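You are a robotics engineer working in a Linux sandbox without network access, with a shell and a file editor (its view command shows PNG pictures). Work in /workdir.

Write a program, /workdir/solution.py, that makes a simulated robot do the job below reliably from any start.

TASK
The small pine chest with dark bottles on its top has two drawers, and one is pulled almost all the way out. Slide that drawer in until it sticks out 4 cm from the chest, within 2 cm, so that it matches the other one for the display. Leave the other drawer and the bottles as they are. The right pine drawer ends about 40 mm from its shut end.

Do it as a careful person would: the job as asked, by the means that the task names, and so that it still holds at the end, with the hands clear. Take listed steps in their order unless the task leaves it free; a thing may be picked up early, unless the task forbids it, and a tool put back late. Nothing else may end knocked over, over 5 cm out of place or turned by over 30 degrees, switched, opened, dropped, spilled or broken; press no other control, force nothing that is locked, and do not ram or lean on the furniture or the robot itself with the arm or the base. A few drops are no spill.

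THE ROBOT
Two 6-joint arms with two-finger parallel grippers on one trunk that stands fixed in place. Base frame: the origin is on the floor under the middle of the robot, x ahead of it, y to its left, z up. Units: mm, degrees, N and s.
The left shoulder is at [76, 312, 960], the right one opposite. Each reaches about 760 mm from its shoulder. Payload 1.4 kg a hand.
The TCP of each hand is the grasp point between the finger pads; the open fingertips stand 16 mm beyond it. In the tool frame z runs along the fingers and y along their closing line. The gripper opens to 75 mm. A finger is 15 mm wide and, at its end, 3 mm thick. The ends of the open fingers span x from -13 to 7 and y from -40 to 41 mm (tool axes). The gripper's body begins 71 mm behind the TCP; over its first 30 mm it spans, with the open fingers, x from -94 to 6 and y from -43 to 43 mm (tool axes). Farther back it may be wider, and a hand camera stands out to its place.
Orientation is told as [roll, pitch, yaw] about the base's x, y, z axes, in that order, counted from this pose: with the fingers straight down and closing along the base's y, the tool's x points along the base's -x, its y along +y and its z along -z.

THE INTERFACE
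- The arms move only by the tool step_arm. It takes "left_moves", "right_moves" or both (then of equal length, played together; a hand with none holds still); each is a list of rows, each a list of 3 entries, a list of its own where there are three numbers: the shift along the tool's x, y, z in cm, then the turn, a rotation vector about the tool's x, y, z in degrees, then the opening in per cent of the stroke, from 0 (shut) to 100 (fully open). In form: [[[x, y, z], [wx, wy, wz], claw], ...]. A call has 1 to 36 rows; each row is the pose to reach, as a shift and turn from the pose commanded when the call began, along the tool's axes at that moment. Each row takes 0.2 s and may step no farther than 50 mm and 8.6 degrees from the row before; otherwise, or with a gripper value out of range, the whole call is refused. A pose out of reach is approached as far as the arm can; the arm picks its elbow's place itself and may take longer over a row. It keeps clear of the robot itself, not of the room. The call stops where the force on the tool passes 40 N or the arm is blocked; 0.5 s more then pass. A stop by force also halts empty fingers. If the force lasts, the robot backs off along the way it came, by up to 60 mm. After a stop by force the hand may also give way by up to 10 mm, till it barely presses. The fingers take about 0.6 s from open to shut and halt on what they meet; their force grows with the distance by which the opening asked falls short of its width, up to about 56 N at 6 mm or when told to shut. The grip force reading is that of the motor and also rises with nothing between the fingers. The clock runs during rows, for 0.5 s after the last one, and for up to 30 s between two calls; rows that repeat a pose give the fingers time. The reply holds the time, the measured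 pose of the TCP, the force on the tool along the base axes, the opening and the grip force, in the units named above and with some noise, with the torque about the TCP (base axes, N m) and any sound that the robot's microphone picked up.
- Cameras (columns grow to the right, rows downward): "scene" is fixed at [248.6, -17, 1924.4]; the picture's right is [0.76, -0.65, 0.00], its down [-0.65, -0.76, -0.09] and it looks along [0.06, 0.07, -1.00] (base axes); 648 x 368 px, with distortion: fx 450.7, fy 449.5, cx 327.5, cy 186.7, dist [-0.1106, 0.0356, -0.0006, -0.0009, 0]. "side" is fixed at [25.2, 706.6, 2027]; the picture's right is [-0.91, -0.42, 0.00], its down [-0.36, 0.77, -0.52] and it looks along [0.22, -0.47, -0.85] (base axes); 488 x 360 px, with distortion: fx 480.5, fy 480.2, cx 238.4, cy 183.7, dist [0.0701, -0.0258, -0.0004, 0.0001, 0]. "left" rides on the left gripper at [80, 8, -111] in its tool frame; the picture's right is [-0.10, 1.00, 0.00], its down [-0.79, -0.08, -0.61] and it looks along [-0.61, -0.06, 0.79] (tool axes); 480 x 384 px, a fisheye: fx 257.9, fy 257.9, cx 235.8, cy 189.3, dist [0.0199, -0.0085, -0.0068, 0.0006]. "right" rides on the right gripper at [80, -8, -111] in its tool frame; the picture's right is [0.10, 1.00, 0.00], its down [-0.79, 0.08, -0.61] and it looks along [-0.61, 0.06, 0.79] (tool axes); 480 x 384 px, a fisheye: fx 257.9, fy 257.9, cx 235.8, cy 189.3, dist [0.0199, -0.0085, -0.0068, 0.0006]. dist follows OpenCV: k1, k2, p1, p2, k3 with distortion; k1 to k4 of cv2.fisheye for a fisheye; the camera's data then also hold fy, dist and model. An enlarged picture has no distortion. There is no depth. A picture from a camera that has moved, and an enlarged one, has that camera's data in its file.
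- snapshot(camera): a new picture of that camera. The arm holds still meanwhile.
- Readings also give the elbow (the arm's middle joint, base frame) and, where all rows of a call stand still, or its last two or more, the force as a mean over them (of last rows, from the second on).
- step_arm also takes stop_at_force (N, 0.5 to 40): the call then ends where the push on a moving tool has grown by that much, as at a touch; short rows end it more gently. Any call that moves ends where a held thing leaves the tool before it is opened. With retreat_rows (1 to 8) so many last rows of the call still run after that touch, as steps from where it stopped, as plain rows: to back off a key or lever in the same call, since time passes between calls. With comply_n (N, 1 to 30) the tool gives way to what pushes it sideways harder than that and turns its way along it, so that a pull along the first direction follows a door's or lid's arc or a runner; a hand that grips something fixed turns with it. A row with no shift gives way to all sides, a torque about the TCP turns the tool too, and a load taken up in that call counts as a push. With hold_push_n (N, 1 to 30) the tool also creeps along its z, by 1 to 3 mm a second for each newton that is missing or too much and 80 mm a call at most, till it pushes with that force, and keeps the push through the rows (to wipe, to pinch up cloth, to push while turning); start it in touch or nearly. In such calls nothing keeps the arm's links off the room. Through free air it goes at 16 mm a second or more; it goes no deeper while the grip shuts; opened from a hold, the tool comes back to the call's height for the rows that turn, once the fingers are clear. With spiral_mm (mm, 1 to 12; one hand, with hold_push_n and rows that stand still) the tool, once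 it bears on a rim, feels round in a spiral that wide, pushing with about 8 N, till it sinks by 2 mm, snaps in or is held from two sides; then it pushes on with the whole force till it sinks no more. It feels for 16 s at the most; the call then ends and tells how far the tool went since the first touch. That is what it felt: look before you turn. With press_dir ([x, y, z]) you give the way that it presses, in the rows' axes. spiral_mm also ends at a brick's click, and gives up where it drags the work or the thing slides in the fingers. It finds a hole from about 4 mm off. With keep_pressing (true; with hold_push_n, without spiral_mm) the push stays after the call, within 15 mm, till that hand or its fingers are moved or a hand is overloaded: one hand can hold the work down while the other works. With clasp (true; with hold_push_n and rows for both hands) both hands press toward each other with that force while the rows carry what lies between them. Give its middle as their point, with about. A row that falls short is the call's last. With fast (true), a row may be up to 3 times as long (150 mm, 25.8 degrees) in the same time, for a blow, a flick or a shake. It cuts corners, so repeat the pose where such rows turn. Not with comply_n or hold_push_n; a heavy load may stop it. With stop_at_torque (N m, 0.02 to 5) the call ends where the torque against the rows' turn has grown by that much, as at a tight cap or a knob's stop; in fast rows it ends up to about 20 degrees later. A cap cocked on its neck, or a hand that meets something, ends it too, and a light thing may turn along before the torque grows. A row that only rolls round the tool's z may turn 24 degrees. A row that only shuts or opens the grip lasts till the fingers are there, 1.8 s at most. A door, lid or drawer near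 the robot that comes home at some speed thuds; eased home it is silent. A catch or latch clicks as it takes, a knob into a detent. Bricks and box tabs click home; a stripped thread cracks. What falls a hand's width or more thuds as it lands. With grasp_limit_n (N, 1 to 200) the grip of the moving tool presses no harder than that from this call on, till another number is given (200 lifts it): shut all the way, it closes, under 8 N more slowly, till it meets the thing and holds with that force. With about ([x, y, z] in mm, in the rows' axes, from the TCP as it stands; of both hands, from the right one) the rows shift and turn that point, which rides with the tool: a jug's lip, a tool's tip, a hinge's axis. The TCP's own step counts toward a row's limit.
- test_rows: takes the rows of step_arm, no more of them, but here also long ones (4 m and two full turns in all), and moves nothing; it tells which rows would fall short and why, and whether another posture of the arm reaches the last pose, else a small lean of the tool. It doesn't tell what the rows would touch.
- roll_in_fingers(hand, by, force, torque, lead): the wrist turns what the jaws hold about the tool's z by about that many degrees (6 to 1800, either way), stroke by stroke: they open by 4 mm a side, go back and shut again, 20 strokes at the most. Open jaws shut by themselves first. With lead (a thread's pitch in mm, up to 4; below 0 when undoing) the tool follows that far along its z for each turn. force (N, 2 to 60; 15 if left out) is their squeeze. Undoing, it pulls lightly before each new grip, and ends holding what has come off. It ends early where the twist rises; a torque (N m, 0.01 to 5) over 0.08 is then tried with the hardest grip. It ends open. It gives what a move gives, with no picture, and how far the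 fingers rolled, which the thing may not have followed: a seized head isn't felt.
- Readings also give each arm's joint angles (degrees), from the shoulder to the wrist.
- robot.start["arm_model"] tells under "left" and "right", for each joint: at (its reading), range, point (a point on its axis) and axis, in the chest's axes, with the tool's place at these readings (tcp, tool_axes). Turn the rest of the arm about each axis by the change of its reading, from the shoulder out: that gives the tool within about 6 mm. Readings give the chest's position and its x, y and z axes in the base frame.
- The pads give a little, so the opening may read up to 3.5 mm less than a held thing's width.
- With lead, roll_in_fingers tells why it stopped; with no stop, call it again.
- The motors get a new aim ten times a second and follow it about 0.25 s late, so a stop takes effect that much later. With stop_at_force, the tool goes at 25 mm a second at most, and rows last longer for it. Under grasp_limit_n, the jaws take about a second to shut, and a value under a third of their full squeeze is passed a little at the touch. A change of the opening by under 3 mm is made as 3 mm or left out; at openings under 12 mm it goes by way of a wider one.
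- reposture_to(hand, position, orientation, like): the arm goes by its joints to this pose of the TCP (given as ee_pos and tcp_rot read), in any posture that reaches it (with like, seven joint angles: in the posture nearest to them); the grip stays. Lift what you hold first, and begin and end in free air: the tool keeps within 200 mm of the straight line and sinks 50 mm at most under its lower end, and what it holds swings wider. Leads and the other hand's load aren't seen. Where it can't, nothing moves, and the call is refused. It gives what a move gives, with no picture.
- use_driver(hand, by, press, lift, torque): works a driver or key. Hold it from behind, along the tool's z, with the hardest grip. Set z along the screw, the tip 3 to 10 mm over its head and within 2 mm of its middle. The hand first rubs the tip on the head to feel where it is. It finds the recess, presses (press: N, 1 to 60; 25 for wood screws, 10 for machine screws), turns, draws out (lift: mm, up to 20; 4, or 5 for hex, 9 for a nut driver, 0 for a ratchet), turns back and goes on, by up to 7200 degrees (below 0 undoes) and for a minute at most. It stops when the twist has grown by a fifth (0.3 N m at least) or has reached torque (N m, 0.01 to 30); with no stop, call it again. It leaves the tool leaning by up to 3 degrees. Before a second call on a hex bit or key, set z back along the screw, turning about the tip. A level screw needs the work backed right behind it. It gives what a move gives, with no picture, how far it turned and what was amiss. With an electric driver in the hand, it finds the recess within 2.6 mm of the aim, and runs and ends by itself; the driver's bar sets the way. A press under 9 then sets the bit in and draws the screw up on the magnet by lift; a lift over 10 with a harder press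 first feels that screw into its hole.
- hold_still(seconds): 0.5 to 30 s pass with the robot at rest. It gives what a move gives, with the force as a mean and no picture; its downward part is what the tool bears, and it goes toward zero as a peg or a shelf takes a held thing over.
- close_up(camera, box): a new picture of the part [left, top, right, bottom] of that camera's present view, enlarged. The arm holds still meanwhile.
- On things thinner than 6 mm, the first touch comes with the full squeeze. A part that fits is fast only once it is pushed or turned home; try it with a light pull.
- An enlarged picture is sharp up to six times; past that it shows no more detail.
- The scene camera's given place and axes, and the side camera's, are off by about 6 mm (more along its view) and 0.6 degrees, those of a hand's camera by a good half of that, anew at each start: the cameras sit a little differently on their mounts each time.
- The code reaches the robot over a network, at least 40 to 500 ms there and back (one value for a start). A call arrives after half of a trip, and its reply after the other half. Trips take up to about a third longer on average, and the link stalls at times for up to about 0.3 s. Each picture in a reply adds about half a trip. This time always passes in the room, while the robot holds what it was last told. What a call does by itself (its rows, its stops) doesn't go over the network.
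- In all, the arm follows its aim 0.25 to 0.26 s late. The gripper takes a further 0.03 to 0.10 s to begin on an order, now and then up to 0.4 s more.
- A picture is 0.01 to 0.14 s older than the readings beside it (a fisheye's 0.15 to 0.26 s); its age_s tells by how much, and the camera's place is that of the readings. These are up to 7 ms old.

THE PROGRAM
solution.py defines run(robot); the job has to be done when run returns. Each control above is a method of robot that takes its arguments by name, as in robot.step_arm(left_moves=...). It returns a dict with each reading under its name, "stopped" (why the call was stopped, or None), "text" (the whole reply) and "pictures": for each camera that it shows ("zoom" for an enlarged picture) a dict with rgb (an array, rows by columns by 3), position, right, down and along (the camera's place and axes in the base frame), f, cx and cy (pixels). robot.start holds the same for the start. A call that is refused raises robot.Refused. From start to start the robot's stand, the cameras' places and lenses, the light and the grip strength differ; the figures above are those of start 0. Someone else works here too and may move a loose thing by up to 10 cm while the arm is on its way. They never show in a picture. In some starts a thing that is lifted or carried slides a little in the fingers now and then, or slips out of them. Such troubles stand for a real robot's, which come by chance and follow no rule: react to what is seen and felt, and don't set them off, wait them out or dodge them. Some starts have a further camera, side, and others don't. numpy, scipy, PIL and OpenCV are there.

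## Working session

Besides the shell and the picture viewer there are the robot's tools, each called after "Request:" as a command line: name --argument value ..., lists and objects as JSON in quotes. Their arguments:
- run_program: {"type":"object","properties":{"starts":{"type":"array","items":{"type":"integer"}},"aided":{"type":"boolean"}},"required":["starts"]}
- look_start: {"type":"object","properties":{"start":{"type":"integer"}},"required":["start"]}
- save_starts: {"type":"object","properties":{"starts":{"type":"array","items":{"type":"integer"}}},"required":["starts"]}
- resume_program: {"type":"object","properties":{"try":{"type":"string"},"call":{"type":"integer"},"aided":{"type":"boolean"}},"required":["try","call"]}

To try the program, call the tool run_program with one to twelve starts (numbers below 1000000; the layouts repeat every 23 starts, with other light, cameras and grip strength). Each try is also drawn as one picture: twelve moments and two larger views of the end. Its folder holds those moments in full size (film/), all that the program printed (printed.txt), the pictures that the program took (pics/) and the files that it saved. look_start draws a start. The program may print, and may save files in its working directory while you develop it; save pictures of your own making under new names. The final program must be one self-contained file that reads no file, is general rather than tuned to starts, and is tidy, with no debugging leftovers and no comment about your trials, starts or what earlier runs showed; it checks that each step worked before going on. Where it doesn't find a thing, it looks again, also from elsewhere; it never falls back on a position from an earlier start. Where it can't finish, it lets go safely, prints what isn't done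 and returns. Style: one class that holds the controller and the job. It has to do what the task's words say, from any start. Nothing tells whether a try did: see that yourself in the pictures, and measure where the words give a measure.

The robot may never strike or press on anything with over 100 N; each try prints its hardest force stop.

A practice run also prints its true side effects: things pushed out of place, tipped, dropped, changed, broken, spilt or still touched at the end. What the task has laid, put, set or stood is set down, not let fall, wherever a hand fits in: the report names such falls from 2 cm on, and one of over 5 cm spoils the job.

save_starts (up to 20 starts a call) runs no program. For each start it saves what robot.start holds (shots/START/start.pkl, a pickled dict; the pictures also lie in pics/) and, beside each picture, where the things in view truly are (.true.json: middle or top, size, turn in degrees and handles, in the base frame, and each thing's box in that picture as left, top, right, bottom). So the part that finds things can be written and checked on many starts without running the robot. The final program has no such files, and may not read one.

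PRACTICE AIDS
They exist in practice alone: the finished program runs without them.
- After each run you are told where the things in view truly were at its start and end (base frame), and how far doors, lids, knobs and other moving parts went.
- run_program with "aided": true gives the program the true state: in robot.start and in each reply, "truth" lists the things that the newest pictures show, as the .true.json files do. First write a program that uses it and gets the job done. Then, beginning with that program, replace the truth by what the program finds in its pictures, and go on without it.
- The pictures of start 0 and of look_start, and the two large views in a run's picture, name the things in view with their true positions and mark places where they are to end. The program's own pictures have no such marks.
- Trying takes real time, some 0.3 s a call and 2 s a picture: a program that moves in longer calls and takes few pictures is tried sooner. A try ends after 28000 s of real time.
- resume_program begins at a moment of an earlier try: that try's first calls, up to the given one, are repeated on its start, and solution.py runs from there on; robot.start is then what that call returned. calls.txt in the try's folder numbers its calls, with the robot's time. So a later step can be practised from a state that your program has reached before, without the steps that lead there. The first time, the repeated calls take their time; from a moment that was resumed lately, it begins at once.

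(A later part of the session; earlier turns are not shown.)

View /workdir/v/a.png

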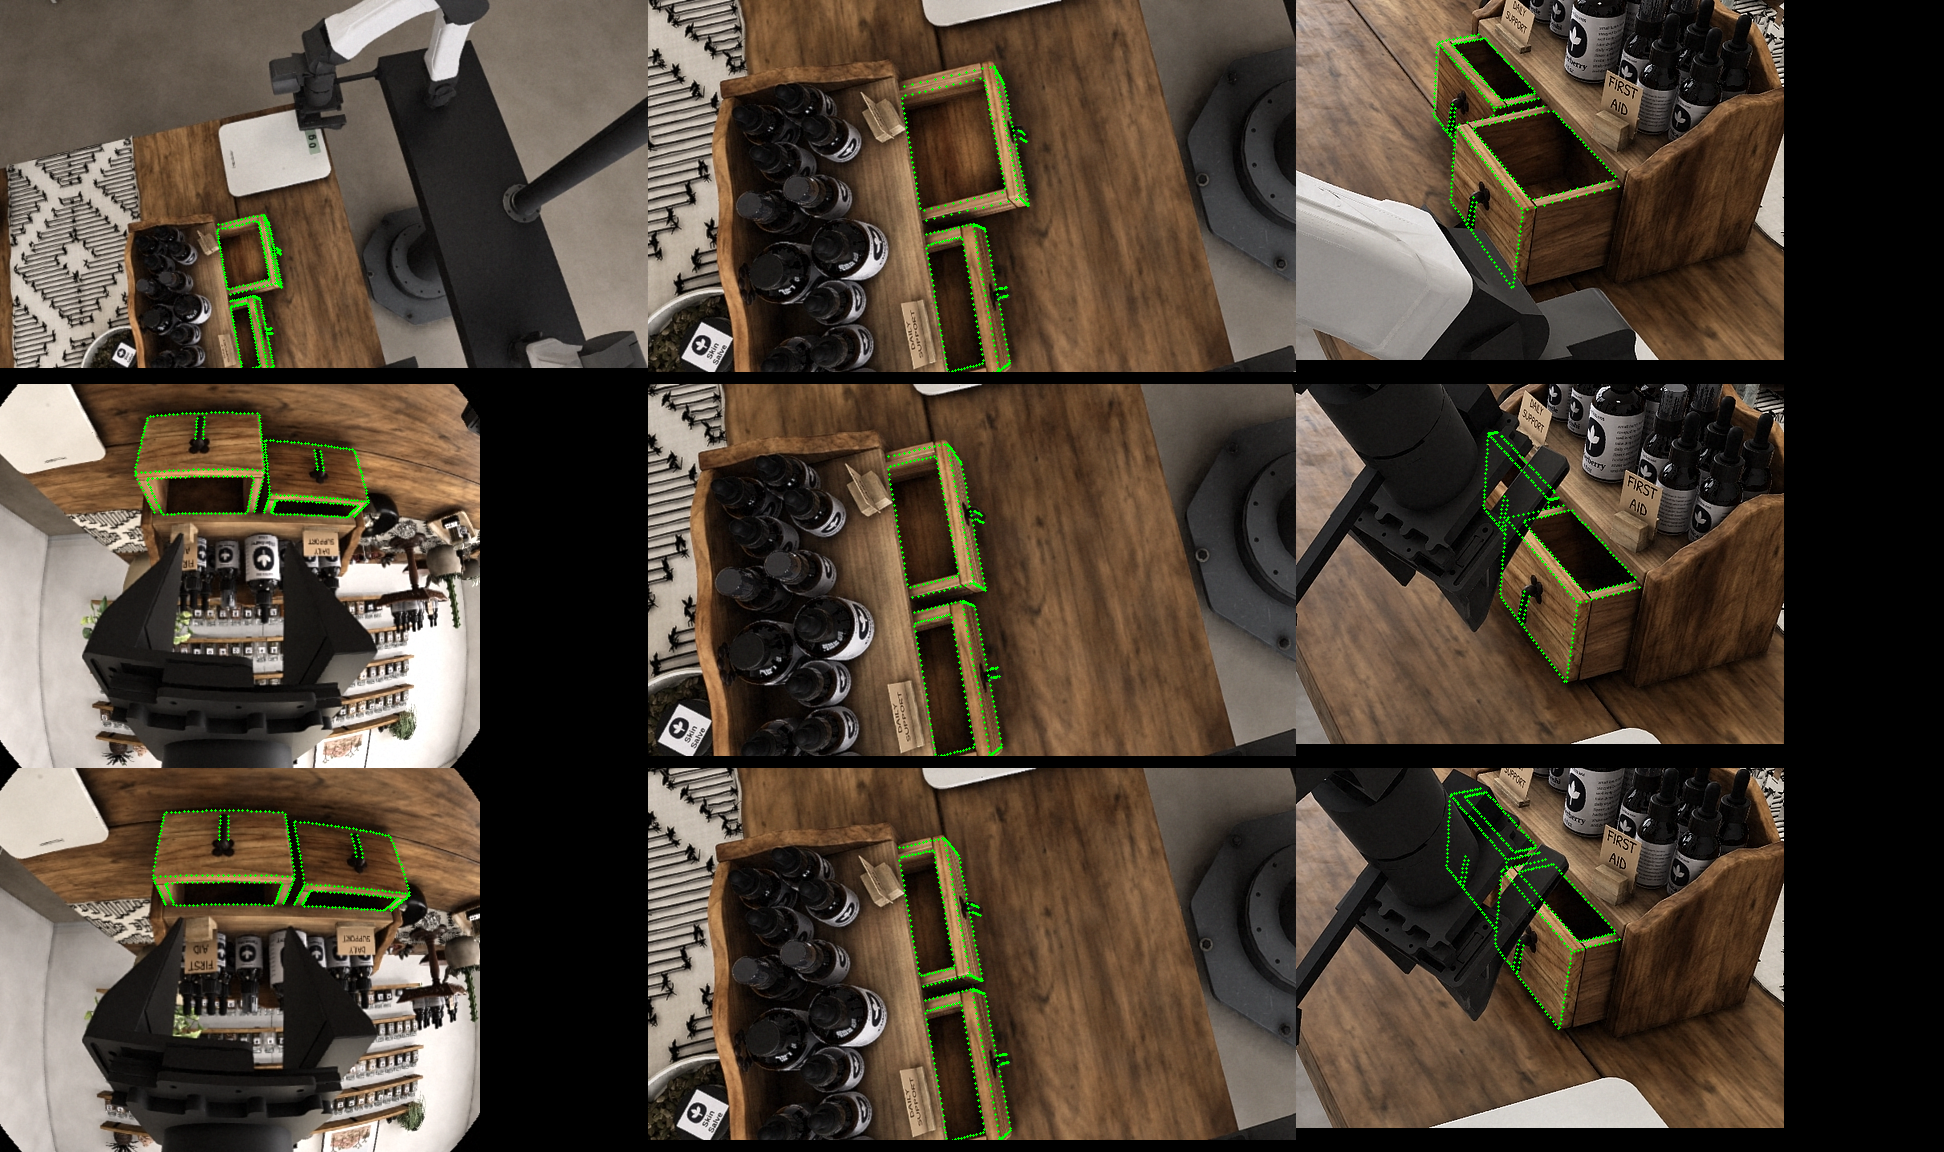

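View /workdir/runs/006_start10/film.png

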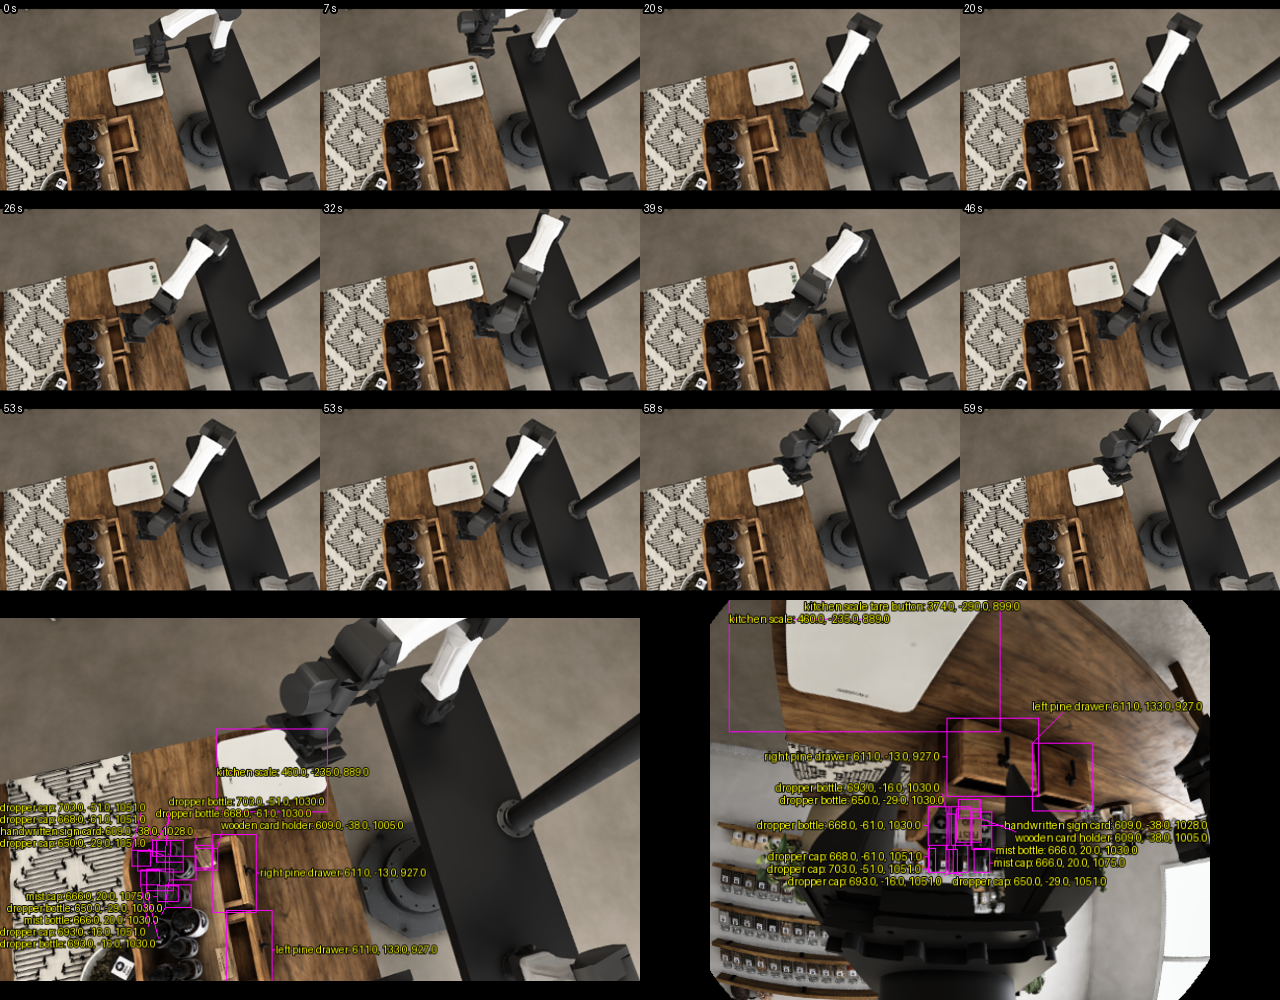

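```bash
cd /workdir && cat clean.py && cat debug_tail.py
```

```text
"""Slide the pine chest's pulled-out drawer in until it sticks out 40 mm.

An outline of the two drawers is fitted to the pictures. That gives the chest's
state: [x, y, z, roll, pitch, yaw, right drawer out, left drawer out]. The hand
pushes the drawer's front on both sides of its pull, in strokes, and the drawer
is measured again after each of them.

The chest's frame has its origin at the middle of the lower front edge of the
shelf that bears the bottles; x runs into the chest, y to the left and z up.
Units are mm, degrees and N.
"""
import cv2
import numpy as np
from scipy.optimize import minimize
from scipy.spatial.transform import Rotation

X, Y, Z = np.eye(3)
FINGERS_DOWN = np.diag([-1.0, 1.0, -1.0])
SIDES = {"right": -1, "left": 1}
YAW, OUT, OTHER_OUT = 5, 6, 7

# The job.
GOAL, TOLERANCE = 40.0, 20.0
PUSH_ABOVE, PULL_BELOW = GOAL + 4.0, GOAL - 10.0
MAX_STROKES = 6

# The chest's build, in its frame.
DRAWER_Y = (-73.0, 73.0)
DRAWER_HALF, DRAWER_TOP, DRAWER_BOTTOM = 66.5, -1.0, -89.0
FRONT_X, BOARD, WALL, TRAVEL = -2.0, 12.0, 9.5, 100.0
PULL_TOP, PULL_BOTTOM = -34.0, -68.0
CARCASS = ((0.0, -157.5, -99.0), (140.0, 157.5, 14.0))

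# Where the outline is sought: a middle state and half-widths about it.
WORKSPACE = np.array([600.0, 0.0, 950.0, 0.0, 0.0, 0.0])
WORKSPACE_SPREAD = np.array([250.0, 450.0, 130.0, 1.0, 1.0, 30.0, 20.0, 8.0])
FIXED_SPREAD = np.array([30.0, 30.0, 30.0, 1.0, 1.0, 5.0, 45.0, 8.0])
HAND_SPREAD = np.array([35.0, 45.0, 45.0, 5.0, 5.0, 7.0, 45.0, 2.0])
LIKELY, SURE = 0.3, 0.5

# The hand leans forward so that its body stays off the cards and bottles.
LEAN = 50.0
FINGER_LEAD = 20.0
STRADDLE = 80
PUSH_Z = -38.0
STANDOFF = 60.0
FRONT_VIEWS = (((-75.0, 10.0, 100.0), 37.0), ((-85.0, 0.0, 55.0), LEAN))
SEARCH_VIEWS = (((300.0, 250.0, 1130.0), 0.0), ((320.0, 100.0, 1130.0), 10.0))
MAX_FORCE = 22.0


class DrawerJob:
    def __init__(self, robot):
        self.robot = robot
        self.reading = robot.start
        self.aims = {hand: self.pose(hand) for hand in SIDES}
        self.cameras = {name: picture for name, picture in robot.start["pictures"].items()
                        if name not in SIDES}
        self.random = np.random.default_rng(0)
        self.hand = None
        self.chest = None
        self.leads = {}
        self.way_out = []

    # ---- The outline of the drawers ----

    @staticmethod
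    def outline(spacing):
        """Points on the edges where light wood meets something darker.

        For each: its place with the drawers shut, its share of each drawer's
        travel, the way to the light side, and the normal of the face it is on.
        """
        rows = []

        def edge(start, end, light, face, start_share, end_share):
            ends = np.array([np.r_[start, start_share], np.r_[end, end_share]])
            length = max(np.linalg.norm(ends[1] - ends[0]), 60 * np.abs(end_share - start_share).max())
            count = max(1, round(length / spacing))
            for t in (np.arange(count) + 0.5) / count:
                rows.append(np.r_[ends[0] + t * (ends[1] - ends[0]), light, face])

        still = np.zeros(2)
        front, back = FRONT_X, FRONT_X + BOARD
        outer, inner = DRAWER_HALF, DRAWER_HALF - WALL
        top, bottom = DRAWER_TOP, DRAWER_BOTTOM
        for slides, y in zip(np.eye(2), DRAWER_Y):
            edge((0, y - inner, 0), (0, y + inner, 0), (X + Z) / np.sqrt(2), Z, still, still)
            edge((back, y - inner, top), (back, y + inner, top), -X, Z, slides, slides)
            edge((front, y - outer, top), (front, y + outer, top), X, Z, slides, slides)
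            edge((front, y - outer, bottom), (front, y + outer, bottom), Z, -X, slides, slides)
            for s in (-1, 1):
                edge((back, y + s * inner, top), (0, y + s * inner, top), s * Y, Z, slides, still)
                edge((front, y + s * outer, top), (0, y + s * outer, top), -s * Y, Z, slides, still)
                edge((front, y + s * outer, bottom), (front, y + s * outer, top), -s * Y, -X, slides, slides)
                edge((front - 9, y + s * 4, PULL_TOP), (front - 13, y + s * 4, PULL_BOTTOM),
                     s * Y, -X, slides, slides)
        return np.split(np.array(rows), [3, 5, 8], axis=1)

    @staticmethod
    def axes(states):
        return Rotation.from_euler("xyz", states[..., 3:6], degrees=True).as_matrix()

    def place(self, states, points, shares):
        """The points in the base frame, for each of the states."""
        states = np.atleast_2d(states)
        axes = self.axes(states).astype(np.float32)
        states = states.astype(np.float32)
        local = np.tile(np.float32(points), (len(states), 1, 1))
        local[..., 0] -= states[:, OUT:] @ np.float32(shares).T
        return local @ axes.transpose(0, 2, 1) + states[:, None, :3]

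    def in_sight(self, picture, state, points, shares, faces):
        """Which points face the camera and aren't hidden by the chest itself."""
        local = points - np.outer(shares @ state[OUT:], X)
        rays = (picture["position"] - state[:3]) @ self.axes(state) - local
        rays /= np.linalg.norm(rays, axis=1, keepdims=True)
        seen = (rays * faces).sum(axis=1) > 0.05
        drawers = [((FRONT_X - out, y - DRAWER_HALF, DRAWER_BOTTOM), (0, y + DRAWER_HALF, DRAWER_TOP))
                   for y, out in zip(DRAWER_Y, state[OUT:])]
        for low, high in [CARCASS] + drawers:
            crossings = (np.array([np.add(low, 1), np.subtract(high, 1)])[:, None] - local) / (rays + 1e-9)
            enter, leave = crossings.min(axis=0).max(axis=1), crossings.max(axis=0).min(axis=1)
            seen &= (enter > leave) | (leave < 0)
        return seen

    # ---- Fitting it to a picture ----

    @staticmethod
    def project(picture, points):
        """Columns and rows of base-frame points in a picture."""
        axes = np.float32([picture["right"], picture["down"], picture["along"]])
        x, y, z = np.moveaxis((np.float32(points) - np.float32(picture["position"])) @ axes.T, -1, 0)
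        k = [float(value) for value in picture.get("dist", np.zeros(5))]
        if picture.get("model") == "fisheye":
            radius = np.hypot(x, y) + 1e-6
            angle = np.minimum(np.arctan2(radius, z), 1.5)
            a2 = angle * angle
            gain = angle * (1 + a2 * (k[0] + a2 * (k[1] + a2 * (k[2] + a2 * k[3])))) / radius
            x, y = x * gain, y * gain
        else:
            x, y = x / np.maximum(z, 1.0), y / np.maximum(z, 1.0)
            r2 = np.minimum(x * x + y * y, 1.5)
            gain = 1 + r2 * (k[0] + r2 * (k[1] + r2 * k[4]))
            x, y = (x * gain + 2 * k[2] * x * y + k[3] * (r2 + 2 * x * x),
                    y * gain + 2 * k[3] * x * y + k[2] * (r2 + 2 * y * y))
        fx, fy = float(picture["f"]), float(picture.get("fy", picture["f"]))
        return float(picture["cx"]) + fx * x, float(picture["cy"]) + fy * y

    def edge_meter(self, picture, state, reach, spacing):
        """A function that tells, for states near this one, the contrast (-1 to 1)
        across each visible outline point over +-reach; and those points' shares."""
        points, shares, light, faces = self.outline(spacing)
        seen = self.in_sight(picture, state, points, shares, faces)
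        if seen.sum() >= 10:
            points, shares, light = points[seen], shares[seen], light[seen]
        scale = picture["f"] / np.linalg.norm(picture["position"] - state[:3])
        shifts = np.subtract(self.project(picture, self.place(state, points + light, shares)[0]),
                             self.project(picture, self.place(state, points, shares)[0]))
        steps = light * reach * np.clip(scale / (np.hypot(*shifts) + 1e-6), 0.7, 2.5)[:, None]
        probes, probe_shares = np.r_[points + steps, points - steps], np.r_[shares, shares]
        brightness = np.log(np.float32(picture["rgb"]) @ np.float32([0.5, 0.4, 0.1]) + 12)
        brightness = cv2.GaussianBlur(brightness, (0, 0), max(0.7, 0.6 * reach * scale))

        def contrasts(states):
            columns, rows = self.project(picture, self.place(states, probes, probe_shares))
            values = cv2.remap(brightness, columns, rows, cv2.INTER_LINEAR, borderValue=np.nan)
            lighter, darker = np.split(values, 2, axis=1)
            return np.tanh(np.nan_to_num(lighter - darker) / 0.4)

        return contrasts, shares

    def refine(self, picture, state, middle, spread, reach):
        """The best state near the given one, and its score."""
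        contrasts, _ = self.edge_meter(picture, state, reach, spacing=6)
        unit = reach * np.array([1, 1, 1, 0.4, 0.4, 0.4, 1, 1])
        stiffness = 0.003 / spread ** 2
        nudge = 0.15
        nudges = nudge * np.r_[np.zeros((1, 8)), np.eye(8), -np.eye(8)]

        def cost(offset):
            states = state + (offset + nudges) * unit
            costs = 30 * ((states - middle) ** 2 @ stiffness - contrasts(states).mean(axis=1))
            return costs[0], (costs[1:9] - costs[9:]) / (2 * nudge)

        best = minimize(cost, np.zeros(8), jac=True, method="BFGS", options={"maxiter": 30, "gtol": 0.03})
        return state + best.x * unit, -best.fun / 30

    def scan_travel(self, picture, state, middle, spread):
        """The state with the right drawer at the place along its runners that fits best."""
        contrasts, _ = self.edge_meter(picture, state, reach=3, spacing=6)
        states = np.tile(state, (101, 1))
        states[:, OUT] = np.clip(middle[OUT] + spread[OUT] * np.linspace(-1, 1, 101), BOARD, TRAVEL)
        return states[contrasts(states).mean(axis=1).argmax()]

    def quality(self, picture, state):
        """The mean contrast of the worst of: the right drawer's front, the shelf, the whole.

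        It is zero unless the top of that front has the warm colour of wood.
        """
        rim = [(FRONT_X + BOARD / 2, DRAWER_Y[0] + y, DRAWER_TOP) for y in range(-55, 56, 5)]
        columns, rows = self.project(picture, self.place(state, rim, [(1, 0)] * len(rim)))
        red, _, blue = np.median(cv2.remap(picture["rgb"], columns, rows, cv2.INTER_LINEAR)[0], axis=0)
        if red <= 1.15 * blue:
            return 0.0
        contrasts, shares = self.edge_meter(picture, state, reach=2.5, spacing=6)
        values = contrasts(state)[0]
        parts = (shares[:, 0] == 1, shares.sum(axis=1) == 0, np.ones(len(values), bool))
        return min(values[part].mean() if part.any() else 0.0 for part in parts)

    def locate(self, picture, middle, spread, draws):
        """The best fit within middle +- spread, and its quality."""
        contrasts, _ = self.edge_meter(picture, middle, reach=6, spacing=25)
        states = middle + spread * self.random.uniform(-1, 1, (draws, 8))
        states[:, OUT] = np.clip(self.random.normal(middle[OUT], spread[OUT] / 3, draws), BOARD, TRAVEL)
        scores = np.concatenate([contrasts(batch).mean(axis=1)
                                 for batch in np.array_split(states, draws // 1000)])
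        seeds = []
        for state in states[np.argsort(-scores)[:300]]:
            if len(seeds) < 12 and all(np.linalg.norm(state[:3] - seed[:3]) > 12 for seed in seeds):
                seeds.append(state)
        rough = sorted((self.refine(picture, seed, middle, spread, 5) for seed in seeds), key=lambda fit: -fit[1])
        fits = []
        for state, _ in rough[:3]:
            state, _ = self.refine(picture, self.scan_travel(picture, state, middle, spread), middle, spread, 3)
            fits.append(self.refine(picture, state, middle, spread, 1.5))
        state, _ = max(fits, key=lambda fit: fit[1])
        return state, self.quality(picture, state)

    # ---- Looking ----

    def close_up(self, camera, state):
        """An enlarged picture of the drawers, or None if they are outside that camera's view."""
        view = self.cameras[camera]
        corners = [self.at(state, (x, y, z)) for x in (-130, 40) for y in (-185, 185) for z in (-99, 25)]
        columns, rows = self.project(view, corners)
        height, width = view["rgb"].shape[:2]
        box = np.clip([columns.min(), rows.min(), columns.max(), rows.max()], 0, [width, height] * 2)
        if min(box[2:] - box[:2]) < 40:
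            return None
        return self.robot.close_up(camera=camera, box=[int(edge) for edge in box])["pictures"]["zoom"]

    def snapshot(self, camera):
        return self.robot.snapshot(camera=camera)["pictures"][camera]

    def upright(self, state, hand, yaw):
        """A hand camera's fit without the error in the hand's angles: the chest stands level."""
        level = np.r_[state[:3], 0, 0, yaw, state[OUT:]]
        tcp, _ = self.pose(hand)
        level[:3] = tcp + self.axes(level) @ self.axes(state).T @ (state[:3] - tcp)
        return level

    def see_from_room(self, expected):
        """The chest's state from the fixed camera that sees it best, or None."""
        pictures = filter(None, (self.close_up(camera, expected) for camera in self.cameras))
        fits = [self.locate(picture, expected, FIXED_SPREAD, 20000) for picture in pictures]
        state, quality = max(fits, key=lambda fit: fit[1], default=(None, 0))
        return np.r_[state[:3], 0, 0, state[YAW:]] if quality >= SURE else None

    def see_from_hand(self, expected, measured):
        """Bring the hand before the drawer; the chest's state from its camera, or None.

        Where the drawer has just been measured, only the chest's place is sought.
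        """
        spread = HAND_SPREAD.copy()
        if measured:
            spread[OUT] = spread[OTHER_OUT]
        for offset, lean in FRONT_VIEWS:
            self.go(self.hand, self.front(self.chest) + self.axes(self.chest) @ offset, lean, self.chest[YAW])
            state, quality = self.locate(self.snapshot(self.hand), expected, spread, 60000)
            if quality >= SURE:
                return self.upright(state, self.hand, self.chest[YAW])
        return None

    def search_pictures(self, fresh):
        """Pictures of the workspace: from the fixed cameras, then from the raised hands."""
        for camera, picture in self.cameras.items():
            yield camera, self.snapshot(camera) if fresh else picture
        for hand, side in SIDES.items():
            self.lift(hand)
            for (x, y, z), yaw in SEARCH_VIEWS:
                self.go(hand, np.array([x, side * y, z]), 42, -side * yaw)
                yield hand, self.snapshot(hand)
            self.go(hand, np.array([280, side * 400, 1100]), 35, 0)
            for camera in self.cameras:
                yield camera, self.snapshot(camera)

    def find_chest(self, outs, fresh):
        """Search the whole workspace for the chest, its drawers out by about so much."""
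        middle = np.r_[WORKSPACE, outs]
        for camera, picture in self.search_pictures(fresh):
            spread = WORKSPACE_SPREAD.copy()
            if camera in SIDES:
                spread[3:5] = HAND_SPREAD[3:5]
            state, quality = self.locate(picture, middle, spread, 400000)
            if quality < LIKELY:
                continue
            if camera in SIDES:
                state = self.upright(state, camera, state[YAW])
            confirmed = self.see_from_room(np.r_[state[:3], 0, 0, state[YAW:]])
            if confirmed is not None:
                return confirmed
            if camera in SIDES and quality >= SURE:
                return state
        raise RuntimeError("no camera shows the chest's drawers")

    def measure(self, out):
        """Renew the chest's state, the drawer being out by about so much; the hand ends parked."""
        expected = np.r_[self.chest[:OUT], out, self.chest[OTHER_OUT]]
        self.park()
        state = self.see_from_room(expected)
        if state is None:
            state = self.see_from_hand(expected, measured=False)
            self.park()
        self.chest = self.find_chest(expected[OUT:], fresh=True) if state is None else state

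    def at(self, state, point):
        return state[:3] + self.axes(state) @ point

    def front(self, state):
        """The middle of the top of the right drawer's front."""
        return self.at(state, (FRONT_X - state[OUT], DRAWER_Y[0], 0))

    # ---- Moving ----

    def pose(self, hand):
        turn = Rotation.from_euler("xyz", self.reading[f"{hand}_tcp_rot"], degrees=True)
        return np.array(self.reading[f"{hand}_ee_pos"]), turn.as_matrix() @ FINGERS_DOWN

    def move(self, hand, position, lean, yaw, opening=STRADDLE, step=25.0, **options):
        """One straight move of the aim; tells whether it ran to its end."""
        start, start_axes = self.aims[hand]
        axes = Rotation.from_euler("xyz", [0, -lean, yaw], degrees=True).as_matrix() @ FINGERS_DOWN
        shift = start_axes.T @ (position - start)
        turn = Rotation.from_matrix(start_axes.T @ axes).as_rotvec(degrees=True)
        count = min(35, 1 + int(max(np.linalg.norm(shift) / step, np.linalg.norm(turn) / 6)))
        rows = [[(shift * k / count / 10).tolist(), (turn * k / count).tolist(), opening]
                for k in [*range(1, count + 1), count]]
        self.reading = self.robot.step_arm(**{f"{hand}_moves": rows}, **options)
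        whole = not self.reading["stopped"] and "out of reach" not in self.reading["text"]
        self.aims[hand] = (position, axes) if whole else self.pose(hand)
        return whole

    def go(self, hand, position, lean, yaw, **options):
        """A move through free air that has to arrive."""
        for _ in range(2):
            self.move(hand, position, lean, yaw, **options)
            if np.linalg.norm(self.pose(hand)[0] - position) < 25:
                return
        raise RuntimeError(f"the {hand} hand doesn't get to {position.round()}")

    def lift(self, hand):
        """Raise a low hand straight up, over what lies on the table."""
        position, _ = self.pose(hand)
        if position[2] < 990:
            self.go(hand, np.r_[position[:2], 1010], 10, 0)

    def park(self):
        """Leave the drawer the way the hand came, and wait beside the cameras' view of it."""
        while self.way_out:
            self.go(self.hand, self.way_out.pop(), LEAN, self.chest[YAW], step=12)
        side = SIDES[self.hand]
        self.go(self.hand, self.at(self.chest, (-215, side * 230, 100)), 32, self.chest[YAW] - side * 25)

    def advance(self, target, opening=STRADDLE):
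        """Move slowly along the runners until the hand is level with the target."""
        inward = self.axes(self.chest) @ X
        for _ in range(3):
            missing = (target - self.pose(self.hand)[0]) @ inward
            if abs(missing) < 2:
                break
            if not self.move(self.hand, self.aims[self.hand][0] + missing * inward, LEAN, self.chest[YAW],
                             opening, step=4, stop_at_force=MAX_FORCE):
                return False
        return True

    # ---- The job ----

    def stroke(self):
        """Move the drawer toward the goal once, and measure what came of it."""
        seen = self.see_from_hand(self.chest, measured=True)
        source = "room" if seen is None else "hand"
        face = self.front(self.chest if seen is None else seen) + PUSH_Z * Z
        inward = self.axes(self.chest) @ X
        before = self.chest[OUT]
        self.way_out = [self.aims[self.hand][0], face - STANDOFF * inward]
        self.go(self.hand, self.way_out[-1], LEAN, self.chest[YAW], step=10, stop_at_force=30)

        # The lead is how far the fingertips act ahead of the TCP's reading.
        # Until a stroke has shown it, the push stops short of the goal.
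        lead = self.leads.get(source, FINGER_LEAD)
        if before < GOAL:
            self.pull(face - (lead + 4) * inward, GOAL - before)
            self.measure(GOAL)
            return
        reserve = 0 if source in self.leads else {"hand": 12, "room": 25}[source]
        whole = self.advance(face + (before - GOAL - reserve - lead) * inward)
        depth = (self.pose(self.hand)[0] - face) @ inward
        self.measure(min(before, before - depth - lead))
        moved = before - self.chest[OUT]
        if whole or moved > 3:
            self.leads[source] = np.clip(moved - depth, FINGER_LEAD - 30, FINGER_LEAD + 30)

    def pull(self, grasp, distance):
        """Draw a drawer that is too far in back out by its pull."""
        self.advance(grasp)
        self.grip(0)
        if 2 < self.reading[f"{self.hand}_grip_width"] < 20:
            self.advance(grasp - distance * self.axes(self.chest) @ X, opening=0)
        self.grip(STRADDLE)

    def grip(self, opening):
        rows = [[[0, 0, 0], [0, 0, 0], opening]] * 6
        self.reading = self.robot.step_arm(**{f"{self.hand}_moves": rows}, grasp_limit_n=15)

    def let_go(self):
        """Open the fingers and leave the drawer, as far as the arm allows."""
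        try:
            if self.way_out:
                self.grip(STRADDLE)
                self.park()
        except (RuntimeError, self.robot.Refused) as trouble:
            print(f"The hand couldn't be taken clear: {trouble}")

    def run(self):
        try:
            self.chest = self.find_chest((0.9 * TRAVEL, GOAL), fresh=False)
            self.hand = "right" if self.front(self.chest)[1] < 120 else "left"
            self.lift(self.hand)
            self.park()
            for _ in range(MAX_STROKES):
                print(f"The drawer sticks out {self.chest[OUT]:.0f} mm.")
                if PULL_BELOW <= self.chest[OUT] <= PUSH_ABOVE:
                    break
                self.stroke()
        except (RuntimeError, self.robot.Refused) as trouble:
            self.let_go()
            print(f"Not done: the drawer isn't confirmed at {GOAL:.0f} mm, as {trouble}.")
            return
        verdict = "Done" if abs(self.chest[OUT] - GOAL) <= TOLERANCE else "Not done"
        print(f"{verdict}: the right drawer sticks out {self.chest[OUT]:.0f} mm, "
              f"the left one {self.chest[OTHER_OUT]:.0f} mm.")


def run(robot):
    DrawerJob(robot).run()


import pickle
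np.set_printoptions(precision=1, suppress=True, linewidth=200)


class Dbg(DrawerJob):
    log = []

    def locate(self, picture, middle, spread, draws):
        state, q = super().locate(picture, middle, spread, draws)
        kind = 'hand' if picture.get('model') == 'fisheye' else ('raw' if 'dist' in picture else 'zoom')
        print('  fit', kind, np.round(picture['position']), state, round(float(q), 2), 'true', self.robot.ext)
        h = self.hand or 'right'
        self.log.append(dict(pic=picture, kind=kind, state=state, q=q, ext=self.robot.ext, origin=self.robot.origin, middle=middle, spread=spread,
                             tcp=self.reading[h + '_ee_pos'], rot=self.reading[h + '_tcp_rot']))
        pickle.dump(self.log, open('log.pkl', 'wb'))
        return state, q

    def move(self, hand, position, lean, yaw, *a, **k):
        w = super().move(hand, position, lean, yaw, *a, **k)
        r = self.reading
        print('  move', hand, position, round(lean), round(yaw), '->', r[hand + '_ee_pos'], r[hand + '_ft_force'], 'j4', r[hand + '_joint angles'][4], r[hand + '_grip_width'], '' if w else ('STOP', r['stopped'], r['text'][-300:]))
        return w

    def stroke(self):
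        super().stroke()
        print('  leads', self.leads)


class Spy:
    def __init__(self, robot):
        self.r = robot
        self.start = robot.start
        self.Refused = robot.Refused
        self.ext = None
        self.origin = None
        self.see(robot.start)

    def see(self, r):
        for t in r.get('truth') or []:
            if t['name'] == 'right pine drawer':
                self.ext = t['now']
                self.origin = np.array(t['centre']) + [t['now'] - 59, 73, 52]
        return r

    def __getattr__(self, name):
        return lambda **k: self.see(getattr(self.r, name)(**k))


def run(robot):
    Dbg(Spy(robot)).run()
```

View /workdir/start0/pics/000_side.png

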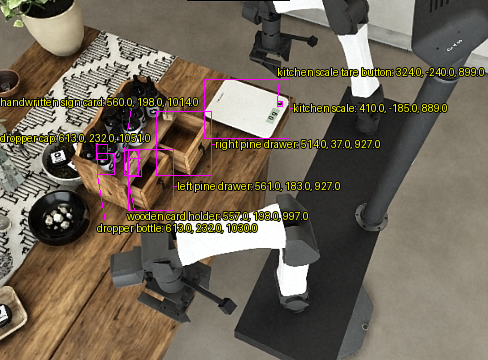

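```bash
cd /workdir && ls runs && cat runs/006_start7/printed.txt && cat dev_t3.py && cat dev_t2.py && cat dev_data.py dev_common.py
```

```text
002_start3
003_start3
004_start0
004_start1
004_start2
004_start4
006_start10
006_start5
006_start6
006_start7
  fit raw [ 347.    6. 1824.] [604.4  73.8 973.7   0.4  -0.2   0.3  89.3  41.7] 0.69 true 90.0
  fit zoom [ 347.    6. 1824.] [603.9  73.5 974.3   0.4  -0.6   0.4  89.8  42.4] 0.72 true 90.0
  fit zoom [  14.  804. 1745.] [604.3  53.5 974.9  -0.5  -1.2  -1.   90.2  44. ] 0.52 true 90.0
  move right [ 308.5 -302.2 1010. ] 10 0 -> [306.4, -305.0, 1004.2] [-0.3, 0.1, -1.6] j4 72.6 59.9 
  move right [ 390.4 -157.9 1074.3] 32 25 -> [388.1, -159.0, 1074.3] [-0.5, -1.2, -1.3] j4 62.8 59.9 
The drawer sticks out 90 mm.
  move right [ 437.5    9.5 1074.3] 37 0 -> [436.7, 8.5, 1075.9] [-1.7, -2.6, -2.5] j4 80.6 59.9 
  fit hand [ 306.   -1. 1115.] [597.8  78.3 986.6   0.5  -3.    3.9  89.2  43. ] 0.78 true 90.0
  move right [446.2  -6.5 939.6] 50 0 -> [445.7, -7.3, 936.2] [2.1, 3.5, 1.2] j4 20.9 59.9 
  move right [524.4  -6.  939.6] 50 0 -> [518.9, -5.9, 940.9] [-4.9, -3.4, -1.4] j4 23.1 59.9 
  move right [529.5  -6.  939.6] 50 0 -> [524.7, -4.2, 940.0] [-6.2, -3.8, -0.6] j4 23.6 59.9 
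  move right [446.2  -6.5 939.6] 50 0 -> [446.7, -5.4, 934.8] [3.8, 4.4, 0.3] j4 21.2 59.9 
  move right [ 437.5    9.5 1074.3] 50 0 -> [438.6, 7.5, 1076.7] [-3.1, -5.1, -3.2] j4 53.3 59.9 
  move right [ 390.4 -157.9 1074.3] 32 25 -> [393.2, -156.8, 1072.8] [3.0, 1.8, 2.2] j4 61.6 59.9 
  fit zoom [ 347.    6. 1824.] [604.   73.7 974.4   0.3  -0.6   0.4  49.2  42.3] 0.79 true 49.7
  fit zoom [  14.  804. 1745.] [600.4  58.7 980.   -0.1  -1.5  -0.7  49.5  43.7] 0.64 true 49.7
  leads {'hand': np.float64(22.04115418726534)}
The drawer sticks out 49 mm.
  move right [ 478.2    9.9 1074.4] 37 0 -> [469.5, -7.3, 1075.5] [0.9, 0.0, -1.7] j4 83.7 59.9 ('STOP', None, "and out of reach, approached as far as the arm can: row 8 (row 8: joint 4 at its end (1 is at the shoulder); short by 22.0 mm and 3.0 degrees)\nright joints allow a turn about the tool's z of: [0.0, 0.0]\nchest position: [0.1, 0.1, 959.9]\nchest axes: [[1.0, 0.0, 0.0], [0.0, 1.0, 0.0], [0.0, 0.0, 1.0]]")
  fit hand [ 340.  -24. 1116.] [ 602.2   80.7 1002.9    1.1   -5.7    3.7   49.4   42.4] 0.86 true 49.7
  move right [488.3  -2.6 950.1] 50 0 -> [483.8, -4.5, 943.4] [2.6, 1.7, 1.3] j4 24.9 59.9 
  move right [540.   -2.2 950.1] 50 0 -> [532.2, -4.3, 948.8] [-5.7, -3.7, -0.9] j4 27.6 59.9 
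  move right [543.3  -2.2 950.1] 50 0 -> [534.8, -5.3, 949.6] [-6.1, -4.2, -1.6] j4 27.7 59.9 
  move right [488.3  -2.6 950.1] 50 0 -> [482.3, -6.7, 942.5] [4.8, 4.5, 1.1] j4 25.0 59.9 
  move right [ 469.5   -7.3 1075.5] 50 0 -> [465.5, -9.6, 1070.4] [-1.9, -3.2, -3.3] j4 52.3 59.9 
  move right [ 390.6 -157.8 1074.4] 32 25 -> [389.6, -157.5, 1074.5] [3.3, 2.8, 2.6] j4 63.4 59.9 
  fit zoom [ 347.    6. 1824.] [603.9  73.8 974.5   0.3  -0.6   0.4  39.   42.3] 0.82 true 39.5
  fit zoom [  14.  804. 1745.] [603.8  54.3 975.3  -0.3  -1.4  -0.6  39.8  43.6] 0.67 true 39.5
  leads {'hand': np.float64(23.76260446780427)}
The drawer sticks out 39 mm.
Done: the right drawer sticks out 39 mm, the left one 42 mm.
from dev_data import *
import solution as S, time, sys
from scipy.spatial.transform import Rotation
np.set_printoptions(precision=1,suppress=True,linewidth=200)
v=S.DrawerJob.__new__(S.DrawerJob); v.random=np.random.default_rng(0)
rng=np.random.default_rng(1)
for e in load():
    if e['tag']=='start' or e['tag'] in('h0','h1','h2'): continue
    hand=e['cam']=='right'
    g=e['true'].copy(); g[:3]+=rng.uniform(-15,15,3); g[6]=(g[6]+rng.uniform(-3,3)) if hand else rng.uniform(40,90)
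    t=time.time()
    st,q=v.locate(e['pic'],g,S.HAND_SPREAD if hand else S.FIXED_SPREAD,40000 if hand else 10000)
    x=''
    if hand:
        v.reading={'right_ee_pos':e['tcp'],'right_tcp_rot':e['rot']}
        x=v.front(v.upright(st,'right',0))-v.front(e['true'])
    print(e['run'],e['tag'].ljust(9),st-e['true'],round(float(q),2),round(time.time()-t,1),x,flush=True)
print('negatives')
for d in range(12):
    s=pickle.load(open(f'shots/{d}/start.pkl','rb'))
    c=[t for f in glob.glob(f'shots/{d}/pics/*.true.json') for t in json.load(open(f))['things'] if t['name']=='right pine drawer'][0]['centre']
    o=np.array(c)+[31,73,52]; out=[]
    for cam in ('scene','side','left'):
        p=dict(s['pictures'][cam]); m=p['rgb'].copy()
        u,w=v.project(p,o+np.array([[x,y,z] for x in(-105,0) for y in(-150,150) for z in(-99,10)]))
        if cam!='left': cv2.fillConvexPoly(m,cv2.convexHull(np.int32(np.c_[u,w])),(200,200,200))
        p['rgb']=m
        st,q=v.locate(p,S.WORKSPACE,S.WORKSPACE_SPREAD,400000); out.append((round(float(q),2),(st[:3]-o).round()))
    print(d,out,flush=True)
from dev_data import *
import solution as S, time, sys
np.set_printoptions(precision=1,suppress=True,linewidth=200)
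v=S.DrawerJob.__new__(S.DrawerJob); v.random=np.random.default_rng(0)
for d in sys.argv[1:]:
    s=pickle.load(open(f'shots/{d}/start.pkl','rb'))
    c=[t for f in glob.glob(f'shots/{d}/pics/*.true.json') for t in json.load(open(f))['things'] if t['name']=='right pine drawer'][0]['centre']
    true=np.r_[np.array(c)+[31,73,52],0,0,0,90,43]
    for cam in ('scene','side'):
        if cam not in s['pictures']: print(d,'no',cam); continue
        t=time.time()
        st,q=v.locate(s['pictures'][cam],S.WORKSPACE,S.WORKSPACE_SPREAD,400000)
        e=st-true
        print(d,cam.ljust(5),c[:2],e,round(float(q),2),round(time.time()-t,1),'BAD' if np.abs(e[:3]).max()>35 or abs(e[6])>6 else '',flush=True)
from dev_common import *
def load(pattern='runs/004_start*/log.pkl'):
    out=[]
    for f in sorted(glob.glob(pattern)):
        for e in pickle.load(open(f,'rb')):
            e['run']=f.split('/')[1]
            e['true']=np.r_[e['origin']+[0,0,99],0,0,0,e['ext'],43.]
            out.append(e)
    return out
def draw(v,pic,state,k=2,col=(0,255,0)):
    m=cv2.resize(pic['rgb'],None,fx=k,fy=k,interpolation=cv2.INTER_CUBIC)
    o=v.outline(5); pts,sl,faces=o[0],o[1],o[3]
    seen=v.visible(pic,state,pts,sl,faces)
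    u,w=v.project(pic,v.place(state,pts,sl)[0][seen])
    for a,b in zip(u,w): cv2.circle(m,(int(round((a+.5)*k-.5)),int(round((b+.5)*k-.5))),1,col,-1)
    return m
def sheet(ims,cols,fn,size=(648,384)):
    W=Image.new('RGB',(size[0]*cols,size[1]*((len(ims)+cols-1)//cols)))
    for i,m in enumerate(ims): W.paste(Image.fromarray(m),(size[0]*(i%cols),size[1]*(i//cols)))
    W.save(fn)
import pickle, glob, json
import numpy as np, cv2
from PIL import Image
def project(pic, P):
    R=np.array([pic['right'],pic['down'],pic['along']])
    q=(P-pic['position'])@R.T
    z=np.maximum(q[...,2],1e-3)
    x,y=q[...,0]/z,q[...,1]/z
    d=pic.get('dist')
    if pic.get('model')=='fisheye':
        r=np.hypot(q[...,0],q[...,1])+1e-9; t=np.arctan2(r,q[...,2]); t2=t*t
        s=t*(1+t2*(d[0]+t2*(d[1]+t2*(d[2]+t2*d[3]))))/r
        x,y=q[...,0]*s,q[...,1]*s
    elif d is not None:
        r2=x*x+y*y; s=1+r2*(d[0]+r2*(d[1]+r2*d[4]))
        x,y=x*s+2*d[2]*x*y+d[3]*(r2+2*x*x), y*s+d[2]*(r2+2*y*y)+2*d[3]*x*y
    return np.stack([pic['cx']+pic['f']*x,pic['cy']+pic.get('fy',pic['f'])*y],-1)
```

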